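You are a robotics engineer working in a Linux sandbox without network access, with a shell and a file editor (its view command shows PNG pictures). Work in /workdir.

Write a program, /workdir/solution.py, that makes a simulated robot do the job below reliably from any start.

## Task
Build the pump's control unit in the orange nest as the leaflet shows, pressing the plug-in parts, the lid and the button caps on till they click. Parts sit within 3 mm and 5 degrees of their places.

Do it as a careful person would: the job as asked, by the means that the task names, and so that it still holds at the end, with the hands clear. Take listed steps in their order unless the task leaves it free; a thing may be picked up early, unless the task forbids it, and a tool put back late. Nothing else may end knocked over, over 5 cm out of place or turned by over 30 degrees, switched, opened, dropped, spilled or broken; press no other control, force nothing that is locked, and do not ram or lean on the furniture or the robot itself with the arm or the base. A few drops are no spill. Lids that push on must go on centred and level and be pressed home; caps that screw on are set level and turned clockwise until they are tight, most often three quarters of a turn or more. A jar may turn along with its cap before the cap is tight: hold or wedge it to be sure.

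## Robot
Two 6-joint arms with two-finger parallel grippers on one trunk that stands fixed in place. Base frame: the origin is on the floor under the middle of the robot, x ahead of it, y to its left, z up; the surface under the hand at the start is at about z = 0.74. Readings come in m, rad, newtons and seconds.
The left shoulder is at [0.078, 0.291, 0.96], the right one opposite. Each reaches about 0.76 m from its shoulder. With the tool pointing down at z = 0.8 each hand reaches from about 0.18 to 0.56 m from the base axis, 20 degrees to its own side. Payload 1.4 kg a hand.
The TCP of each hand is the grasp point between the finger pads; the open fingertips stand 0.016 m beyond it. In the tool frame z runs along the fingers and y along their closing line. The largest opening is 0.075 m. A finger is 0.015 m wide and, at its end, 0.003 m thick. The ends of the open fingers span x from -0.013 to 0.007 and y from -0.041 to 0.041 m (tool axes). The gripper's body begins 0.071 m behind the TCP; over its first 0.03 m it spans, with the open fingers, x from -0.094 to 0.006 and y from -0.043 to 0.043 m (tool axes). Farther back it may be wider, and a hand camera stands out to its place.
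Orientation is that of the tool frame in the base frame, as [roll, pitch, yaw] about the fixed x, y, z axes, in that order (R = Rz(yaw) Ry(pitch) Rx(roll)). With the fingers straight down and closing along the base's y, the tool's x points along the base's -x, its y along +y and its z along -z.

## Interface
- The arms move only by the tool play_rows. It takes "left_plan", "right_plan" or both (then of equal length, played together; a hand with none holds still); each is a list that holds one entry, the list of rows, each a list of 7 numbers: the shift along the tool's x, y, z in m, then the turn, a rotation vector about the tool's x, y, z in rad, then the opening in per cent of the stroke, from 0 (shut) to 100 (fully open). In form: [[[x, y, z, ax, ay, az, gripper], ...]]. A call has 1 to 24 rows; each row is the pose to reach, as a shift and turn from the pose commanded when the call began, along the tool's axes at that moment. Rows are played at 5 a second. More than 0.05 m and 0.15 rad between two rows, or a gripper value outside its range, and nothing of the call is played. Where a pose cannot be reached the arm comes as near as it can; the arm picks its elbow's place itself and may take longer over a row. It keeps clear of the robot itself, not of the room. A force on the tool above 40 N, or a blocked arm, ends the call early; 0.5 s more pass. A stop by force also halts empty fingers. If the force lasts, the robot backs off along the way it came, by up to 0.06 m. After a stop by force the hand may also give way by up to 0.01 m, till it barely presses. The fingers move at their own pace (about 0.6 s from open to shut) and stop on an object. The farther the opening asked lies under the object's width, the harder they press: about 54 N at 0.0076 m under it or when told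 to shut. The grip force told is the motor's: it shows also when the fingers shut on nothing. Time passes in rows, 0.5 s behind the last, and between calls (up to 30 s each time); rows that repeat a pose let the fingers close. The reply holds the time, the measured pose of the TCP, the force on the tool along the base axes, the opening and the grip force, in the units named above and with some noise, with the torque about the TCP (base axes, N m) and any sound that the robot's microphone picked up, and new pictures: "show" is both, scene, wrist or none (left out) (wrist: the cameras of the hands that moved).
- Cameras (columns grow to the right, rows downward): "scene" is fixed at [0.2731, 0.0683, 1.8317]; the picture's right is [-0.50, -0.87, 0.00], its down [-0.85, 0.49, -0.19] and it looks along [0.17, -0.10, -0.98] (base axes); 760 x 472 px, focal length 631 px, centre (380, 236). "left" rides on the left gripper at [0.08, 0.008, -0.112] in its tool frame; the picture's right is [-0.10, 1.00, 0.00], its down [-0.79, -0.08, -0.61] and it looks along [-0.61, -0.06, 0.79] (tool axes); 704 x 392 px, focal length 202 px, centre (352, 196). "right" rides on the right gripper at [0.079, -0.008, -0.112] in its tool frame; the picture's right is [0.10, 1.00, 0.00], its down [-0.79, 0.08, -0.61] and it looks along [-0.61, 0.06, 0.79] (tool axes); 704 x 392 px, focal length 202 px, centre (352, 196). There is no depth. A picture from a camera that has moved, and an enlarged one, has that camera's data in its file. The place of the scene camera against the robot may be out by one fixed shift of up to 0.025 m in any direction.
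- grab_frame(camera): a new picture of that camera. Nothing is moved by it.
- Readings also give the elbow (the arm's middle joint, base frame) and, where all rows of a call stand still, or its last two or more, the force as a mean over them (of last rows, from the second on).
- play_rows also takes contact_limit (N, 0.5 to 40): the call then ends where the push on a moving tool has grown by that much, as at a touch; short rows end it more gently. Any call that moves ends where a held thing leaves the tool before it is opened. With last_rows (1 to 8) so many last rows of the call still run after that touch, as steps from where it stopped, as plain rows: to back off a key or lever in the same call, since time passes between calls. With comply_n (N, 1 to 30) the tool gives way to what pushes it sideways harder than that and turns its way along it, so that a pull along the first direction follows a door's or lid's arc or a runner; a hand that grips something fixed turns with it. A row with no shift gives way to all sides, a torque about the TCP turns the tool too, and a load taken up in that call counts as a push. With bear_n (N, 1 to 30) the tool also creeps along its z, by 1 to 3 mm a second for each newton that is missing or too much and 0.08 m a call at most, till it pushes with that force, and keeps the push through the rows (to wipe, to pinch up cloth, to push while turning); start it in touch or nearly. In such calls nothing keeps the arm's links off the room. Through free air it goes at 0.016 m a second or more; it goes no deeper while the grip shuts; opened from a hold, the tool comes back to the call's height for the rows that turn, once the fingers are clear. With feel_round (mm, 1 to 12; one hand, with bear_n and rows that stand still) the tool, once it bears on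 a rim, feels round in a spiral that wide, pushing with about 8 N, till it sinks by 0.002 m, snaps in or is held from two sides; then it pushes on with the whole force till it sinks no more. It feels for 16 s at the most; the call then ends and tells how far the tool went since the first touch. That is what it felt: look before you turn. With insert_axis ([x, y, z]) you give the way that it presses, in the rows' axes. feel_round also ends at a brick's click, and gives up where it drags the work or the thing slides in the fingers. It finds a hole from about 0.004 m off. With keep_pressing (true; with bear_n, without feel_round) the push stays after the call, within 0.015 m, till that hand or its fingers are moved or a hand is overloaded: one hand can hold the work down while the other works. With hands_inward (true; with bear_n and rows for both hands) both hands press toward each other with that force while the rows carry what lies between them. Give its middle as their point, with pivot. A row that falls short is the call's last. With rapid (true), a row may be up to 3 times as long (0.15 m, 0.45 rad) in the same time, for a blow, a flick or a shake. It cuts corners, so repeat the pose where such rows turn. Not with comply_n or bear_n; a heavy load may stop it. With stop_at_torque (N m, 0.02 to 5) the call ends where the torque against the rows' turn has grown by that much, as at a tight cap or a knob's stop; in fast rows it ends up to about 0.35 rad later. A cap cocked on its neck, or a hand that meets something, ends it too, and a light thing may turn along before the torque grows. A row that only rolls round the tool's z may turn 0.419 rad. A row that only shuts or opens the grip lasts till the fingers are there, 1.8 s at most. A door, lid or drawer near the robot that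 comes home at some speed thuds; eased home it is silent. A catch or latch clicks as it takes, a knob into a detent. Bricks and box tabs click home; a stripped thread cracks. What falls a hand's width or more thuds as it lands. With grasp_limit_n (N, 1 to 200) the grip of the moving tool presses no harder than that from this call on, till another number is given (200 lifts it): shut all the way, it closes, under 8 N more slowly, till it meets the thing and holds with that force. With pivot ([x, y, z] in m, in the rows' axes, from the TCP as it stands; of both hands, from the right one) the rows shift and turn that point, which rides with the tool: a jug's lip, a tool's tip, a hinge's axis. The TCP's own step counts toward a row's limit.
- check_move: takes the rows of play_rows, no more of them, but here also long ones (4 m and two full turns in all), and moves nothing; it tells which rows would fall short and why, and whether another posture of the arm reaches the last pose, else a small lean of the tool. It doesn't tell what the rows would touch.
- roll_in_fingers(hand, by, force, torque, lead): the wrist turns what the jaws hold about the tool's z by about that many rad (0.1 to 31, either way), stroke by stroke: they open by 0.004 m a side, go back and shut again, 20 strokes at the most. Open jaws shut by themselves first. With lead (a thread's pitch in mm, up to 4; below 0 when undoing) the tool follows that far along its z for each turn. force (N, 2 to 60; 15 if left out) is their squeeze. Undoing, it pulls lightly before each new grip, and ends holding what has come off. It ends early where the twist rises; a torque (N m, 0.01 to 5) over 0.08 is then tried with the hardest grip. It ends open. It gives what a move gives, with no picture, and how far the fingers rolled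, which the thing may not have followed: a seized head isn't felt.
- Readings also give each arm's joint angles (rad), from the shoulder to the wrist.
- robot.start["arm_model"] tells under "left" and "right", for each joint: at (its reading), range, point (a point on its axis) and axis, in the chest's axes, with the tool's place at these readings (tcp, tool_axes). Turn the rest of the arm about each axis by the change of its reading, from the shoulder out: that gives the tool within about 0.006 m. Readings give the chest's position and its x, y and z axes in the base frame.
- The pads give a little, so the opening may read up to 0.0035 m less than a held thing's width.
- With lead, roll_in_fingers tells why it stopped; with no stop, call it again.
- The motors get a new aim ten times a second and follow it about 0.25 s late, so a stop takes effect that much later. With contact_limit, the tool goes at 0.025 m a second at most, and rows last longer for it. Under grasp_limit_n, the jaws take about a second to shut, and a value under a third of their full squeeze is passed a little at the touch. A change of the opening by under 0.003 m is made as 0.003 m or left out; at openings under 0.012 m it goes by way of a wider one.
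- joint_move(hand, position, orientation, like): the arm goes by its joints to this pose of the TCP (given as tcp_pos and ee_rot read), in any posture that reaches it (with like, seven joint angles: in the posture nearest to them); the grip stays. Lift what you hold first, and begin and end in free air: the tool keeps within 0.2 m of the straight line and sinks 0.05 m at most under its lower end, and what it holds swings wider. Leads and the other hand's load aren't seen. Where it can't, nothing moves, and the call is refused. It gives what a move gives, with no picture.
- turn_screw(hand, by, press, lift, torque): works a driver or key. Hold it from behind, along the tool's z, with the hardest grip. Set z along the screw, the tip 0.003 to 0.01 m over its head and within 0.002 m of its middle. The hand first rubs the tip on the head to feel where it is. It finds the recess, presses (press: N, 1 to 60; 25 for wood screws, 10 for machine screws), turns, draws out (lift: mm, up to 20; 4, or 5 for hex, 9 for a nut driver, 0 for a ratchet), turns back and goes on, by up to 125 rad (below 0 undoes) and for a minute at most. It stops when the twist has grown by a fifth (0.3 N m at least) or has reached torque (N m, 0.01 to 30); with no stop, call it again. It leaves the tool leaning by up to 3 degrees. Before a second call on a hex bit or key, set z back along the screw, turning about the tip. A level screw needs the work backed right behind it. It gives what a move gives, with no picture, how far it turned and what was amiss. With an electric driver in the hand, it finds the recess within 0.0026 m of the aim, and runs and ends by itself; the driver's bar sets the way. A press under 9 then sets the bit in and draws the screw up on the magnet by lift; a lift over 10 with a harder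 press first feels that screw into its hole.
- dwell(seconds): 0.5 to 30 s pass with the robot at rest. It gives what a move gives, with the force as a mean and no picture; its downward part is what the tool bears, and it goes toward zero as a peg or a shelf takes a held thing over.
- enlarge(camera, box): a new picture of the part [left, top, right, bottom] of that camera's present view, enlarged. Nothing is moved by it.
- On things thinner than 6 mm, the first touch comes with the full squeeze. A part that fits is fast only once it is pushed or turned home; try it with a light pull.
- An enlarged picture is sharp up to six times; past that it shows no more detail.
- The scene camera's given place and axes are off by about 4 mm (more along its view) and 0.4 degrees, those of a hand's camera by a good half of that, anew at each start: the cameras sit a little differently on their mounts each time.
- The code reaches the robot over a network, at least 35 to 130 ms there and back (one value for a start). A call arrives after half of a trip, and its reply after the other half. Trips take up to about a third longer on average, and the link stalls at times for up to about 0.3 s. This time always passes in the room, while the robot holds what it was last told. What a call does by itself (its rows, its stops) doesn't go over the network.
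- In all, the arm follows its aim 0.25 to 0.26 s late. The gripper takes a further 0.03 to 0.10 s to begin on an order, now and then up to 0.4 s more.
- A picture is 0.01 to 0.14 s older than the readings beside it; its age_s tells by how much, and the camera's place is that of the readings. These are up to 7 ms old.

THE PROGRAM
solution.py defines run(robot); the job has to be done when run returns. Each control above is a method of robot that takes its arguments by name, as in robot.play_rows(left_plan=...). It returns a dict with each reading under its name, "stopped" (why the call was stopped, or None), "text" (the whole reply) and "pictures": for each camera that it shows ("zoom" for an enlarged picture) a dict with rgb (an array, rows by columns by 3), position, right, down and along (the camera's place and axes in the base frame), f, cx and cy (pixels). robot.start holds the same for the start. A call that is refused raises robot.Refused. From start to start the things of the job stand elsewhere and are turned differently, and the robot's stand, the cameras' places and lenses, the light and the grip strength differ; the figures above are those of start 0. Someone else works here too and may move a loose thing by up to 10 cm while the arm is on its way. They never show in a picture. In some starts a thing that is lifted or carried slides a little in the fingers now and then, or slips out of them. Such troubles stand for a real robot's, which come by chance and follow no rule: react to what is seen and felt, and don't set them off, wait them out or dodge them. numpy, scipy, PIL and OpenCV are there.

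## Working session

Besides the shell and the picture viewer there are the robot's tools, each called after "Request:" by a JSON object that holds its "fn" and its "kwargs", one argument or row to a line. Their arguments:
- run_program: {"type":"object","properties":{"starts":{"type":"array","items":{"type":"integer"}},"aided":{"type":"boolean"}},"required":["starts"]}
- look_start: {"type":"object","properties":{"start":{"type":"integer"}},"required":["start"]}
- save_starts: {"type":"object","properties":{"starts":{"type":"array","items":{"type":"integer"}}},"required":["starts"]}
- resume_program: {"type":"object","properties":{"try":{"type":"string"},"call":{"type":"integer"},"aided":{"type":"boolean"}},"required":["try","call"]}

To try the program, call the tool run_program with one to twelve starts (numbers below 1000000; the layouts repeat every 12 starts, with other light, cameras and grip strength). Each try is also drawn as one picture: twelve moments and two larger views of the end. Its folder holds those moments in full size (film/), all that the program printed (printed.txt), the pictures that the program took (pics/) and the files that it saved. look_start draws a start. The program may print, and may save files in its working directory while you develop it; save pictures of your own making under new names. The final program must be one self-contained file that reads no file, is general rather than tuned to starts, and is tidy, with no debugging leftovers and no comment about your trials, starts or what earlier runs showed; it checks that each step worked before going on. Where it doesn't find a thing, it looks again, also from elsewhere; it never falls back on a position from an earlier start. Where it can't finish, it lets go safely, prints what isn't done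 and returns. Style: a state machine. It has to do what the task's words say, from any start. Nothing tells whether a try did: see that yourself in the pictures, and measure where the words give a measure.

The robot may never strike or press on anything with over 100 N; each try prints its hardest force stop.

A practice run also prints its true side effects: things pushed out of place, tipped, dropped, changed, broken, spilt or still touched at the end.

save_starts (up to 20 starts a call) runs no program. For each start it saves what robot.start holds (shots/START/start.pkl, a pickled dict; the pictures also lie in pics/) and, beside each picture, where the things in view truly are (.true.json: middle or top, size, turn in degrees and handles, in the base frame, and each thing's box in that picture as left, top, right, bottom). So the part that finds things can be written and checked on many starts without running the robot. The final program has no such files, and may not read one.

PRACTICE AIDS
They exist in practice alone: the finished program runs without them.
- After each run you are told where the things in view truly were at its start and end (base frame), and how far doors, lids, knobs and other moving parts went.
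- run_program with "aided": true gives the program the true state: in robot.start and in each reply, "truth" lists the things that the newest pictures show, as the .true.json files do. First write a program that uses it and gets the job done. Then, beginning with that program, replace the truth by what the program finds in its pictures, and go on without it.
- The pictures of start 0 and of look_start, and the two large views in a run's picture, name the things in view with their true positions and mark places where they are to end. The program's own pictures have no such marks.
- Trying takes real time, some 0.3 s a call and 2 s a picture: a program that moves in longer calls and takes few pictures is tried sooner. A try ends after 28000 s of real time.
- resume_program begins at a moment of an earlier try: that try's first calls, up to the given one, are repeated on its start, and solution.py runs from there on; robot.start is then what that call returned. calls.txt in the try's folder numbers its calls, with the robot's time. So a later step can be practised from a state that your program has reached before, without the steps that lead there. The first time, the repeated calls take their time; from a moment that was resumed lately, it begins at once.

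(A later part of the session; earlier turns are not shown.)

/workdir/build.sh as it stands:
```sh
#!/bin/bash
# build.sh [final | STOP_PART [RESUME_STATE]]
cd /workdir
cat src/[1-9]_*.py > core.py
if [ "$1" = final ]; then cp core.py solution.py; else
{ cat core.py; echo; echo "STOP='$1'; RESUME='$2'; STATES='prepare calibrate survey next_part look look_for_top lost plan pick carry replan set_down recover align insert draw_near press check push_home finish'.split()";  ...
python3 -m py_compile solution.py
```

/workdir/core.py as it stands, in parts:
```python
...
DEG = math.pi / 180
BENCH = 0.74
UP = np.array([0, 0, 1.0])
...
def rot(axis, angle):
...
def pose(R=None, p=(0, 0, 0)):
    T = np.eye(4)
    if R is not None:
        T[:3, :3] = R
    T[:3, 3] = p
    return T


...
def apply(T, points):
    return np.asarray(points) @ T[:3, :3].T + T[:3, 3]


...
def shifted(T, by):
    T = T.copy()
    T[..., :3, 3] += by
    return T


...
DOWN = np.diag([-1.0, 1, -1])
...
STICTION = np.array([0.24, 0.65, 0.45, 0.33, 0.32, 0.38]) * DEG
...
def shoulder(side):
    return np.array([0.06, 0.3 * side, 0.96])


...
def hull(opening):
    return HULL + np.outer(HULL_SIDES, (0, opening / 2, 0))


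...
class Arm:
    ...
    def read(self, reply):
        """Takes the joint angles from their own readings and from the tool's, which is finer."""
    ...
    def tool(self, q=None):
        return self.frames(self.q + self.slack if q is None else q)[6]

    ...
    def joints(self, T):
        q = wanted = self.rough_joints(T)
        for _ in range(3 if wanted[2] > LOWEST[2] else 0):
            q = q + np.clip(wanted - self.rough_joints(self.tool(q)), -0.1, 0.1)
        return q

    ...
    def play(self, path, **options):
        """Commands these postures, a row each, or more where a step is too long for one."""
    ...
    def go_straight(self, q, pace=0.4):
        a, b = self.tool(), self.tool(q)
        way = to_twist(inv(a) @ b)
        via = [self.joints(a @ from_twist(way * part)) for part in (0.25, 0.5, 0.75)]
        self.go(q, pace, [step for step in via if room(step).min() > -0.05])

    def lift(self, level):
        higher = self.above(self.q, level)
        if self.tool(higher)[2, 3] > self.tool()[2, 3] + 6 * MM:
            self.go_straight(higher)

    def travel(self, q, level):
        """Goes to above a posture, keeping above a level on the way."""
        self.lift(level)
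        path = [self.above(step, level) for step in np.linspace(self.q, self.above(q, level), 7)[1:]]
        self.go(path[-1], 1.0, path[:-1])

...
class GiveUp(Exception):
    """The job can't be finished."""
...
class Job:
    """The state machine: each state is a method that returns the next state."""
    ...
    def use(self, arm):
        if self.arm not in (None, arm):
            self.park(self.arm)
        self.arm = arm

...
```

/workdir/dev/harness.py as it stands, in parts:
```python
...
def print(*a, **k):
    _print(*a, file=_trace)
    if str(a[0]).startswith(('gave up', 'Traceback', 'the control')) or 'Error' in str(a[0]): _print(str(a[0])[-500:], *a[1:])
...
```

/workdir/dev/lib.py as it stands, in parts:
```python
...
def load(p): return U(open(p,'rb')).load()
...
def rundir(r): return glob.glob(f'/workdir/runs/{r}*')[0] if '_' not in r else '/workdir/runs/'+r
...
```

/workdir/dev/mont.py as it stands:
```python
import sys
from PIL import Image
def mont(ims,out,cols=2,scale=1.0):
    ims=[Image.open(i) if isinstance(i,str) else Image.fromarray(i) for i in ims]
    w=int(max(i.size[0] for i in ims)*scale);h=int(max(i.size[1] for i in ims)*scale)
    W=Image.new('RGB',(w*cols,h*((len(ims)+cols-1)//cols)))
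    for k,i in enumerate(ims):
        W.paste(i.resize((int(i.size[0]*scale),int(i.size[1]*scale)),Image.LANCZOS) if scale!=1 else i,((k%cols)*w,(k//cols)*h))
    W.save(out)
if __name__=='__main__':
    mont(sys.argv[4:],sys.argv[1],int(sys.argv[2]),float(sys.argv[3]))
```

```bash
cd /workdir; grep touch runs/020_start17/trace.txt; ls runs/020_start17/film
```

```text
touch 0 30 up in tool [-0.37 -0.01 -0.93] height [np.float64(-27.4), np.float64(-30.7), np.float64(-34.7), np.float64(-39.5)] hull -47.6 [-34.  59.  82.  17.  -3.  -0.]
touch 0 47 up in tool [-0.61 -0.   -0.79] height [np.float64(-29.7), np.float64(-34.0), np.float64(-34.1), np.float64(-35.0)] hull -49.8 [-34.  57.  91.  -5.  -2.  -0.]
touch 0 55 up in tool [-0.75 -0.01 -0.66] height [np.float64(-4.9), np.float64(-8.2), np.float64(-8.5), np.float64(-8.7)] hull -22.8 [-34.  56.  94. -18.  -2.  -0.]
touch 0 63 up in tool [-0.84 -0.   -0.54] height [np.float64(17.6), np.float64(15.5), np.float64(14.3), np.float64(14.1)] hull -10.0 [-34.  55.  97. -29.  -2.  -0.]
touch 0 72 up in tool [-0.91 -0.01 -0.42] height [np.float64(34.7), np.float64(30.2), np.float64(29.2), np.float64(27.2)] hull -13.7 [-34.  56. 100. -41.  -2.   0.]
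touch 90 45 up in tool [ 0.01  0.57 -0.82] height [np.float64(-32.6), np.float64(-39.0), np.float64(-41.9), np.float64(-45.5)] hull -62.3 [-40.  57. 101. -13.   2. -87.]
touch 90 58 up in tool [ 0.01  0.75 -0.66] height [np.float64(-30.0), np.float64(-34.7), np.float64(-39.5), np.float64(-44.1)] hull -58.7 [-40.  63. 103. -33.   2. -87.]
touch 90 70 up in tool [ 0.01  0.87 -0.49] height [np.float64(-33.6), np.float64(-39.4), np.float64(-43.1), np.float64(-43.2)] hull -62.9 [-40.  70. 102. -53.   3. -89.]
touch -90 58 up in tool [ 0.01 -0.79 -0.62] height [np.float64(4.3), np.float64(-1.0), np.float64(-2.3), np.float64(-2.4)] hull -25.0 [-28.  58. 102. -33.  -7.  86.]
touch 40 55 up in tool [-0.56  0.48 -0.68] height [np.float64(-15.9), np.float64(-20.1), np.float64(-20.4), np.float64(-20.7)] hull -42.4 [-38.  57.  96. -21.   1. -38.]
touch -40 55 up in tool [-0.54 -0.46 -0.71] height [np.float64(-32.9), np.float64(-38.7), np.float64(-40.9), np.float64(-42.3)] hull -61.0 [-31.  60.  96. -21.  -5.  37.]
00_0s.png
01_37s.png
02_70s.png
03_99s.png
04_129s.png
05_162s.png
06_204s.png
07_253s.png
08_314s.png
09_387s.png
10_479s.png
11_588s.png
```

```bash
cd /workdir/dev; cat > a.py <<'EOF'
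from lib import *
d=rundir('020_start17');job=load(sorted(glob.glob(d+'/state_*.pkl'))[-1])[0];L=load(d+'/log.pkl')[0];a=job.arms[1]
seq=[];out=[]
for c,n,kw,r in L:
    if n!='play_rows' or 'right_plan' not in kw or c<40: continue
    rows=kw['right_plan'][0];a.read(r);T=a.tool(a.q)
    if len(rows)==7 and np.linalg.norm(rows[-1][:3])<0.02: seq.append((T,r['right_contact_force'][2],a.q.copy()))
    elif seq: out.append(seq);seq=[]
for s in out:
    if len(s)<3: continue
    print(np.round(s[0][0][2,:3],2),' '.join(f'{(T[2,3]-BENCH)*1000:.0f}/{(apply(T,hull(0.03))[:,2].min()-BENCH)*1000:.0f}:{np.degrees(q[3]-s[0][2][3]):.1f}' for T,f,q in s[4:14]))
EOF
python3 a.py; python3 -c "
import cv2,glob
from mont import mont
import numpy as np
f=sorted(glob.glob('/workdir/runs/020_start17/film/*.png'));print(cv2.imread(f[0]).shape)
p=sorted(glob.glob('/workdir/runs/020_start17/pics/*zoom*.png'))[-5:]
mont([cv2.imread(x)[...,::-1] for x in f[6:10]+p[:2]],'/workdir/v/o.png',2,1.0)"
```

```text
[-0.5  -0.   -0.87] 35/19:-0.1 32/15:-0.1 23/7:-0.2 20/4:-0.3 16/-1:-0.3 9/-8:-0.3 5/-12:-0.4 0/-16:-0.4 -5/-22:-0.4 -10/-27:-0.5
[-0.72 -0.01 -0.69] 31/16:-0.0 24/8:-0.0 20/5:0.0 15/-0:0.0 9/-6:-0.0 6/-9:-0.0 0/-15:-0.0 -5/-21:-0.0 -9/-25:-0.1 -14/-30:-0.2
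[-0.81 -0.   -0.58] 36/21:-0.3 30/16:-0.3 25/11:-0.5 19/5:-0.5 16/1:-0.6 10/-4:-0.7 5/-10:-0.7 1/-14:-0.8 -5/-19:-0.8 -8/-23:-0.8
[-0.89 -0.   -0.46] 56/22:-0.4 50/17:-0.5 45/13:-0.5 40/9:-0.6 35/5:-0.7 30/1:-0.7 26/-2:-0.7 18/-8:-0.7 15/-10:-0.8 14/-11:-0.8
[-0.95 -0.   -0.32] 75/22:-0.0 70/18:-0.1 65/14:-0.1 59/9:-0.2 54/5:-0.2 49/1:-0.4 46/-1:-0.4 40/-6:-0.4 35/-10:-0.5 30/-14:-0.4
[-0.    0.7  -0.72] 37/13:-0.4 32/8:-0.4 26/3:-0.5 22/-2:-0.4 17/-7:-0.6 11/-12:-0.6 8/-16:-0.6 3/-20:-0.7 -2/-26:-0.7 -8/-31:-0.8
[-0.01  0.85 -0.53] 41/17:-0.2 36/12:-0.2 30/6:-0.4 26/2:-0.3 21/-3:-0.4 15/-9:-0.7 11/-13:-0.8 6/-18:-0.8 1/-23:-0.9 -4/-28:-1.0
[-0.01  0.94 -0.35] 39/16:-0.4 33/11:-0.6 28/5:-0.6 24/1:-0.8 18/-5:-1.0 14/-9:-1.0 9/-14:-1.2 3/-20:-1.3 -2/-25:-1.5 -7/-30:-1.6
[-0.   -0.85 -0.53] 39/15:-0.2 33/9:-0.2 27/4:-0.1 23/-0:-0.2 20/-4:-0.2 14/-10:-0.3 8/-15:-0.3 4/-20:-0.4 -1/-25:-0.5 -2/-26:-0.9
[-0.63  0.53 -0.58] 37/15:-0.3 34/12:-0.5 29/7:-0.6 22/-0:-0.7 18/-4:-0.8 15/-7:-0.9 9/-13:-1.0 3/-19:-1.0 -1/-23:-1.1 -6/-28:-1.1
[-0.63 -0.52 -0.58] 39/17:-0.2 35/13:-0.2 30/8:-0.2 25/2:-0.2 18/-4:-0.2 13/-9:-0.3 7/-15:-0.2 3/-19:-0.4 0/-22:-0.5 -8/-30:-0.5
(400, 640, 3)
```

View /workdir/v/o.png

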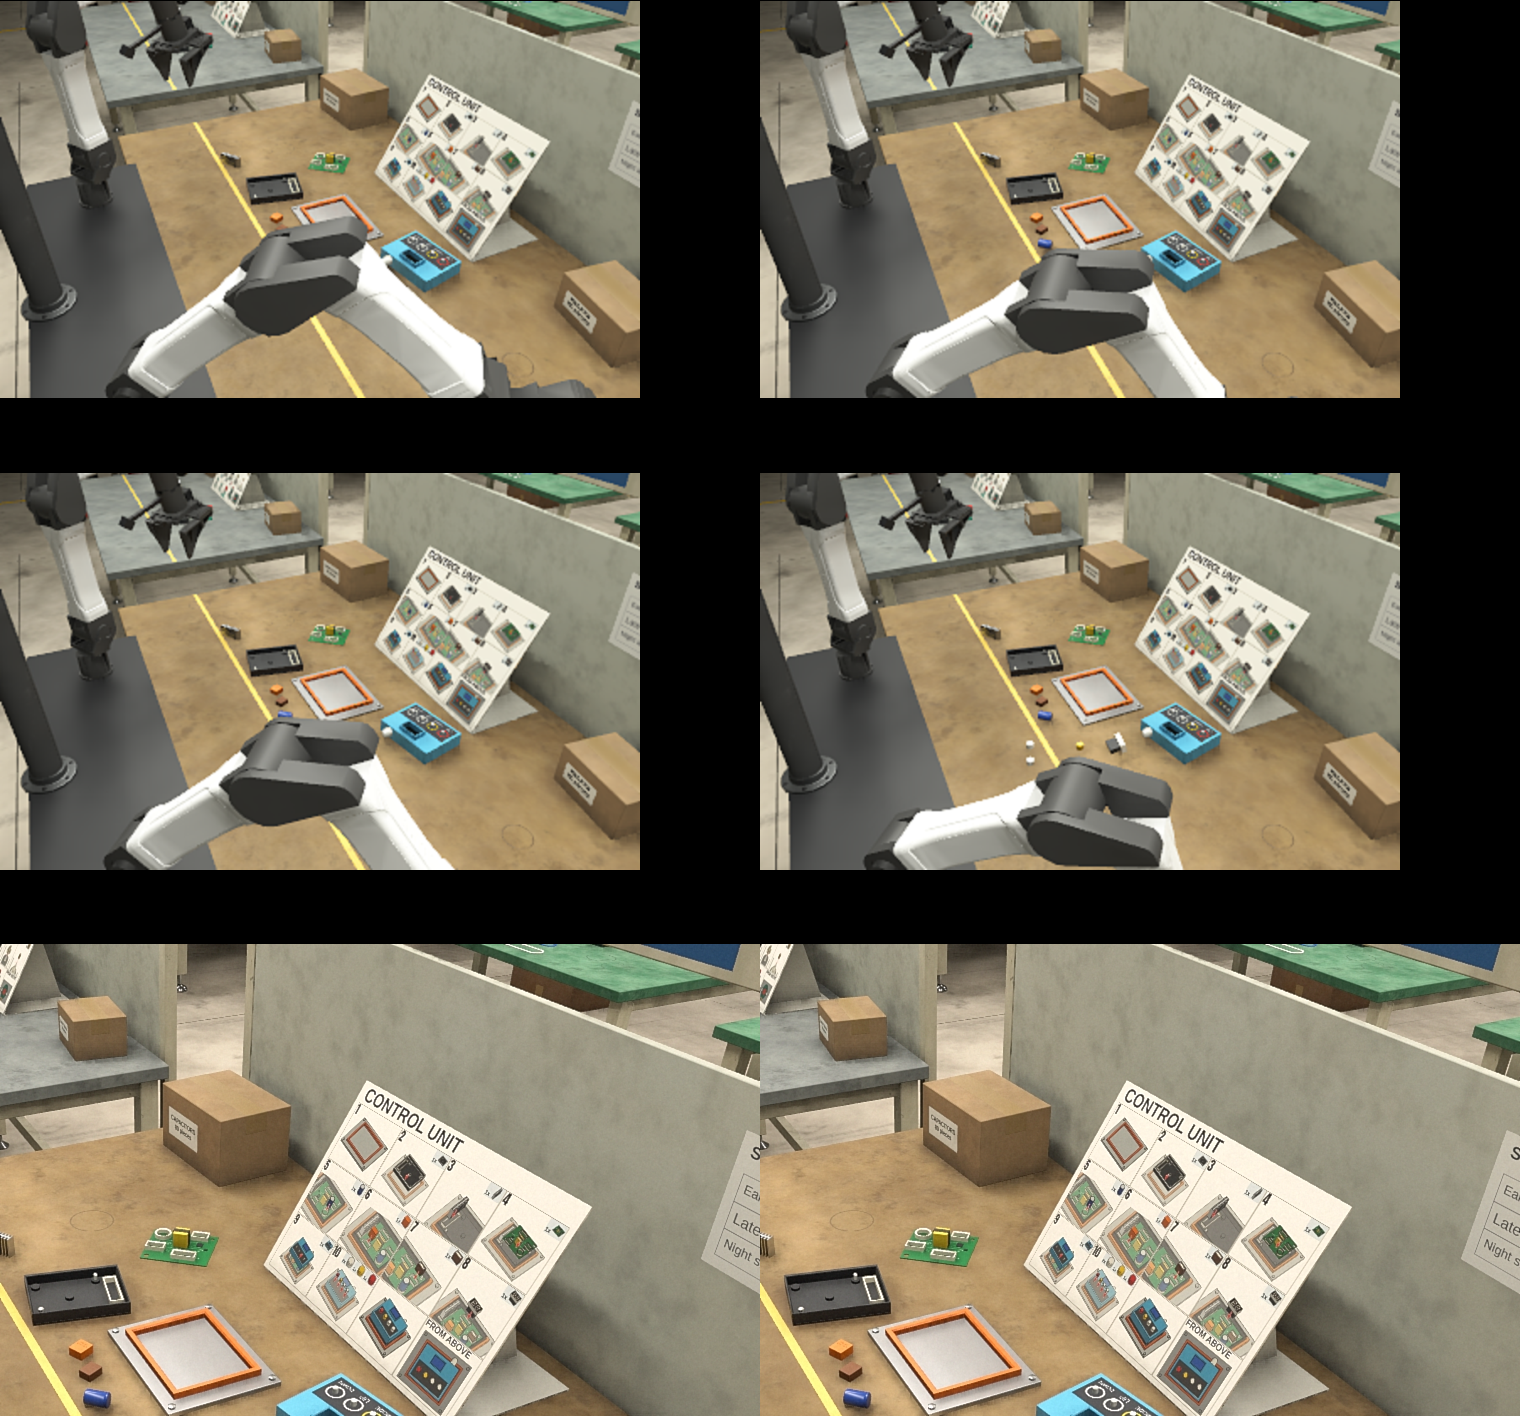

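```bash
cd /workdir; cat > dev/e5.py <<'EOF'
def survey(self):
    arm=self.arms[1];self.use(arm)
    for spin,th in ((0,30),(0,52),(0,58),(0,65),(0,75),(90,50),(90,65),(-90,65),(35,62),(-35,62)):
        R=rot('y',-th*DEG)@DOWN@rot('z',spin*DEG)
        T=pose(R,shoulder(-1)*(1,1,0)+(0.42+0.2*math.sin(th*DEG),0,0.76))
        arm.opening=0.03
        arm.travel(arm.joints(T),BENCH+0.03);arm.go_straight(arm.joints(shifted(arm.tool(),UP*(BENCH+0.012-apply(arm.tool(),hull(0.03))[:,2].min()))))
        zs=[];aim=arm.q+(0,STICTION[1],0,0,0,0)
        for k in range(18):
            aim=aim+(0,0.3*DEG,0,0,0,0);arm.play([aim]*2)
            T=arm.tool();zs.append(f'{(T[2,3]-BENCH)*1000:.0f}/{(apply(T,hull(0.03))[:,2].min()-BENCH)*1000:.0f}:{np.degrees(aim-arm.q)[1]:.1f}')
            if (aim-arm.q)[1]>STICTION[1]+1.3*DEG: break
        print('touch',spin,th,np.round(T[2,:3],2),' '.join(zs[-11:]))
        arm.lift(BENCH+0.05)
    raise GiveUp('end')
Job.survey=survey
EOF
ls runs/020_start17/state_*; EXP=e5 ./build.sh "" $(ls /workdir/runs/020_start17/state_* | tail -1)
```

```text
runs/020_start17/state_0000.pkl
runs/020_start17/state_0002.pkl
runs/020_start17/state_0046.pkl
```

Request:
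{"fn": "resume_program", "kwargs": {
  "try": "runs/020_start17",
  "call": 46
}}

```text
start 17: the program ran to its end; ended at 304 s after 164 calls; force stops 0; side effects: none; picture: runs/021_start17/film.png
truly, at the start (base frame, m): black case middle [0.485, 0.345, 0.75], turned 168.0 degrees; heat sink middle [0.422, 0.526, 0.756], turned -145.0 degrees; circuit board middle [0.68, 0.417, 0.754], turned 141.0 degrees; capacitor middle [0.425, 0.113, 0.75], turned -40.0 degrees; relay middle [0.445, 0.221, 0.746], turned 117.0 degrees; fuse carrier middle [0.439, 0.172, 0.746], turned -154.0 degrees; number display middle [0.525, -0.04, 0.749], turned 82.0 degrees; blue lid middle [0.656, -0.073, 0.763], turned 102.0 degrees; red button cap middle [0.442, -0.119, 0.746], turned -63.0 degrees; yellow button cap middle [0.456, -0.009, 0.746], turned 18.0 degrees; white button cap middle [0.344, -0.01, 0.746], turned 46.0 degrees; white button cap middle [0.361, 0.039, 0.746], turned -175.0 degrees
truly, at the end (base frame, m): black case middle [0.485, 0.345, 0.75], turned 168.0 degrees; heat sink middle [0.422, 0.526, 0.756], turned -145.0 degrees; circuit board middle [0.68, 0.417, 0.754], turned 141.0 degrees; capacitor middle [0.425, 0.113, 0.75], turned -40.0 degrees; relay middle [0.445, 0.221, 0.746], turned 117.0 degrees; fuse carrier middle [0.439, 0.172, 0.746], turned -154.0 degrees; number display middle [0.525, -0.04, 0.749], turned 82.0 degrees; blue lid middle [0.656, -0.073, 0.763], turned 102.0 degrees; red button cap middle [0.442, -0.119, 0.746], turned -63.0 degrees; yellow button cap middle [0.456, -0.009, 0.746], turned 18.0 degrees; white button cap middle [0.344, -0.01, 0.746], turned 46.0 degrees; white button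 cap middle [0.361, 0.039, 0.746], turned -175.0 degrees; relay carton middle [0.89, -0.37, 0.785], turned -97.0 degrees
gave up: end
```

```bash
cd /workdir; grep touch runs/021_start17/trace.txt
```

```text
touch 0 30 [-0.47 -0.   -0.88] 28/12:1.0 24/7:0.8 22/5:0.9 20/3:1.0 16/-0:0.9 13/-3:0.8 13/-4:1.1 13/-4:1.4 13/-4:1.7 13/-4:1.9 12/-4:2.1
touch 0 52 [-0.77 -0.   -0.64] 21/7:0.5 19/5:0.6 16/2:0.6 14/-0:0.6 13/-2:0.8 10/-4:0.9 10/-4:1.2 10/-5:1.4 10/-4:1.7 10/-5:2.0
touch 0 58 [-0.82 -0.   -0.57] 25/1:0.9 23/-1:1.0 19/-4:0.8 15/-7:0.8 11/-10:0.7 10/-11:0.8 9/-11:1.0 9/-11:1.4 9/-11:1.6 9/-12:1.9 9/-12:2.2
touch 0 65 [-0.88 -0.   -0.47] 45/4:0.9 42/2:0.8 38/-1:0.7 36/-3:0.8 33/-5:0.8 29/-8:0.7 29/-8:1.0 29/-8:1.3 28/-8:1.6 28/-9:1.9 28/-9:2.1
touch 0 75 [-0.95 -0.   -0.31] 71/9:0.9 66/5:0.8 65/4:1.0 60/0:0.8 58/-1:0.9 55/-4:0.8 54/-4:1.1 54/-5:1.4 54/-5:1.6 54/-5:1.9 54/-5:2.2
touch 90 50 [ 0.01  0.75 -0.66] 33/9:0.9 31/8:1.0 28/4:0.9 24/0:0.9 21/-2:0.9 20/-4:1.0 19/-5:1.1 18/-6:1.4 18/-6:1.6 18/-6:1.9 18/-6:2.2
touch 90 65 [ 0.    0.9  -0.44] 28/5:0.9 25/2:0.9 22/-1:0.9 18/-6:0.8 17/-6:1.0 17/-6:1.3 17/-6:1.4 17/-6:1.6 16/-7:1.7 16/-7:1.8 16/-7:2.1
touch -90 65 [ 0.   -0.9  -0.44] 32/8:1.0 28/5:1.1 25/1:1.0 21/-2:0.9 20/-4:1.1 18/-5:1.2 18/-5:1.3 18/-5:1.6 18/-5:1.6 17/-6:1.8 17/-6:2.0
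touch 35 62 [-0.7   0.5  -0.51] 35/5:1.1 32/3:1.1 28/-1:1.0 25/-3:1.0 23/-4:1.2 20/-7:1.1 18/-8:1.3 16/-9:1.4 16/-10:1.6 16/-10:1.9 16/-10:2.1
touch -35 62 [-0.7  -0.49 -0.51] 36/6:1.1 33/3:1.1 29/-0:1.0 28/-0:1.2 24/-4:1.1 20/-6:1.0 17/-9:1.0 17/-9:1.3 16/-10:1.5 16/-10:1.7 16/-10:2.0
```

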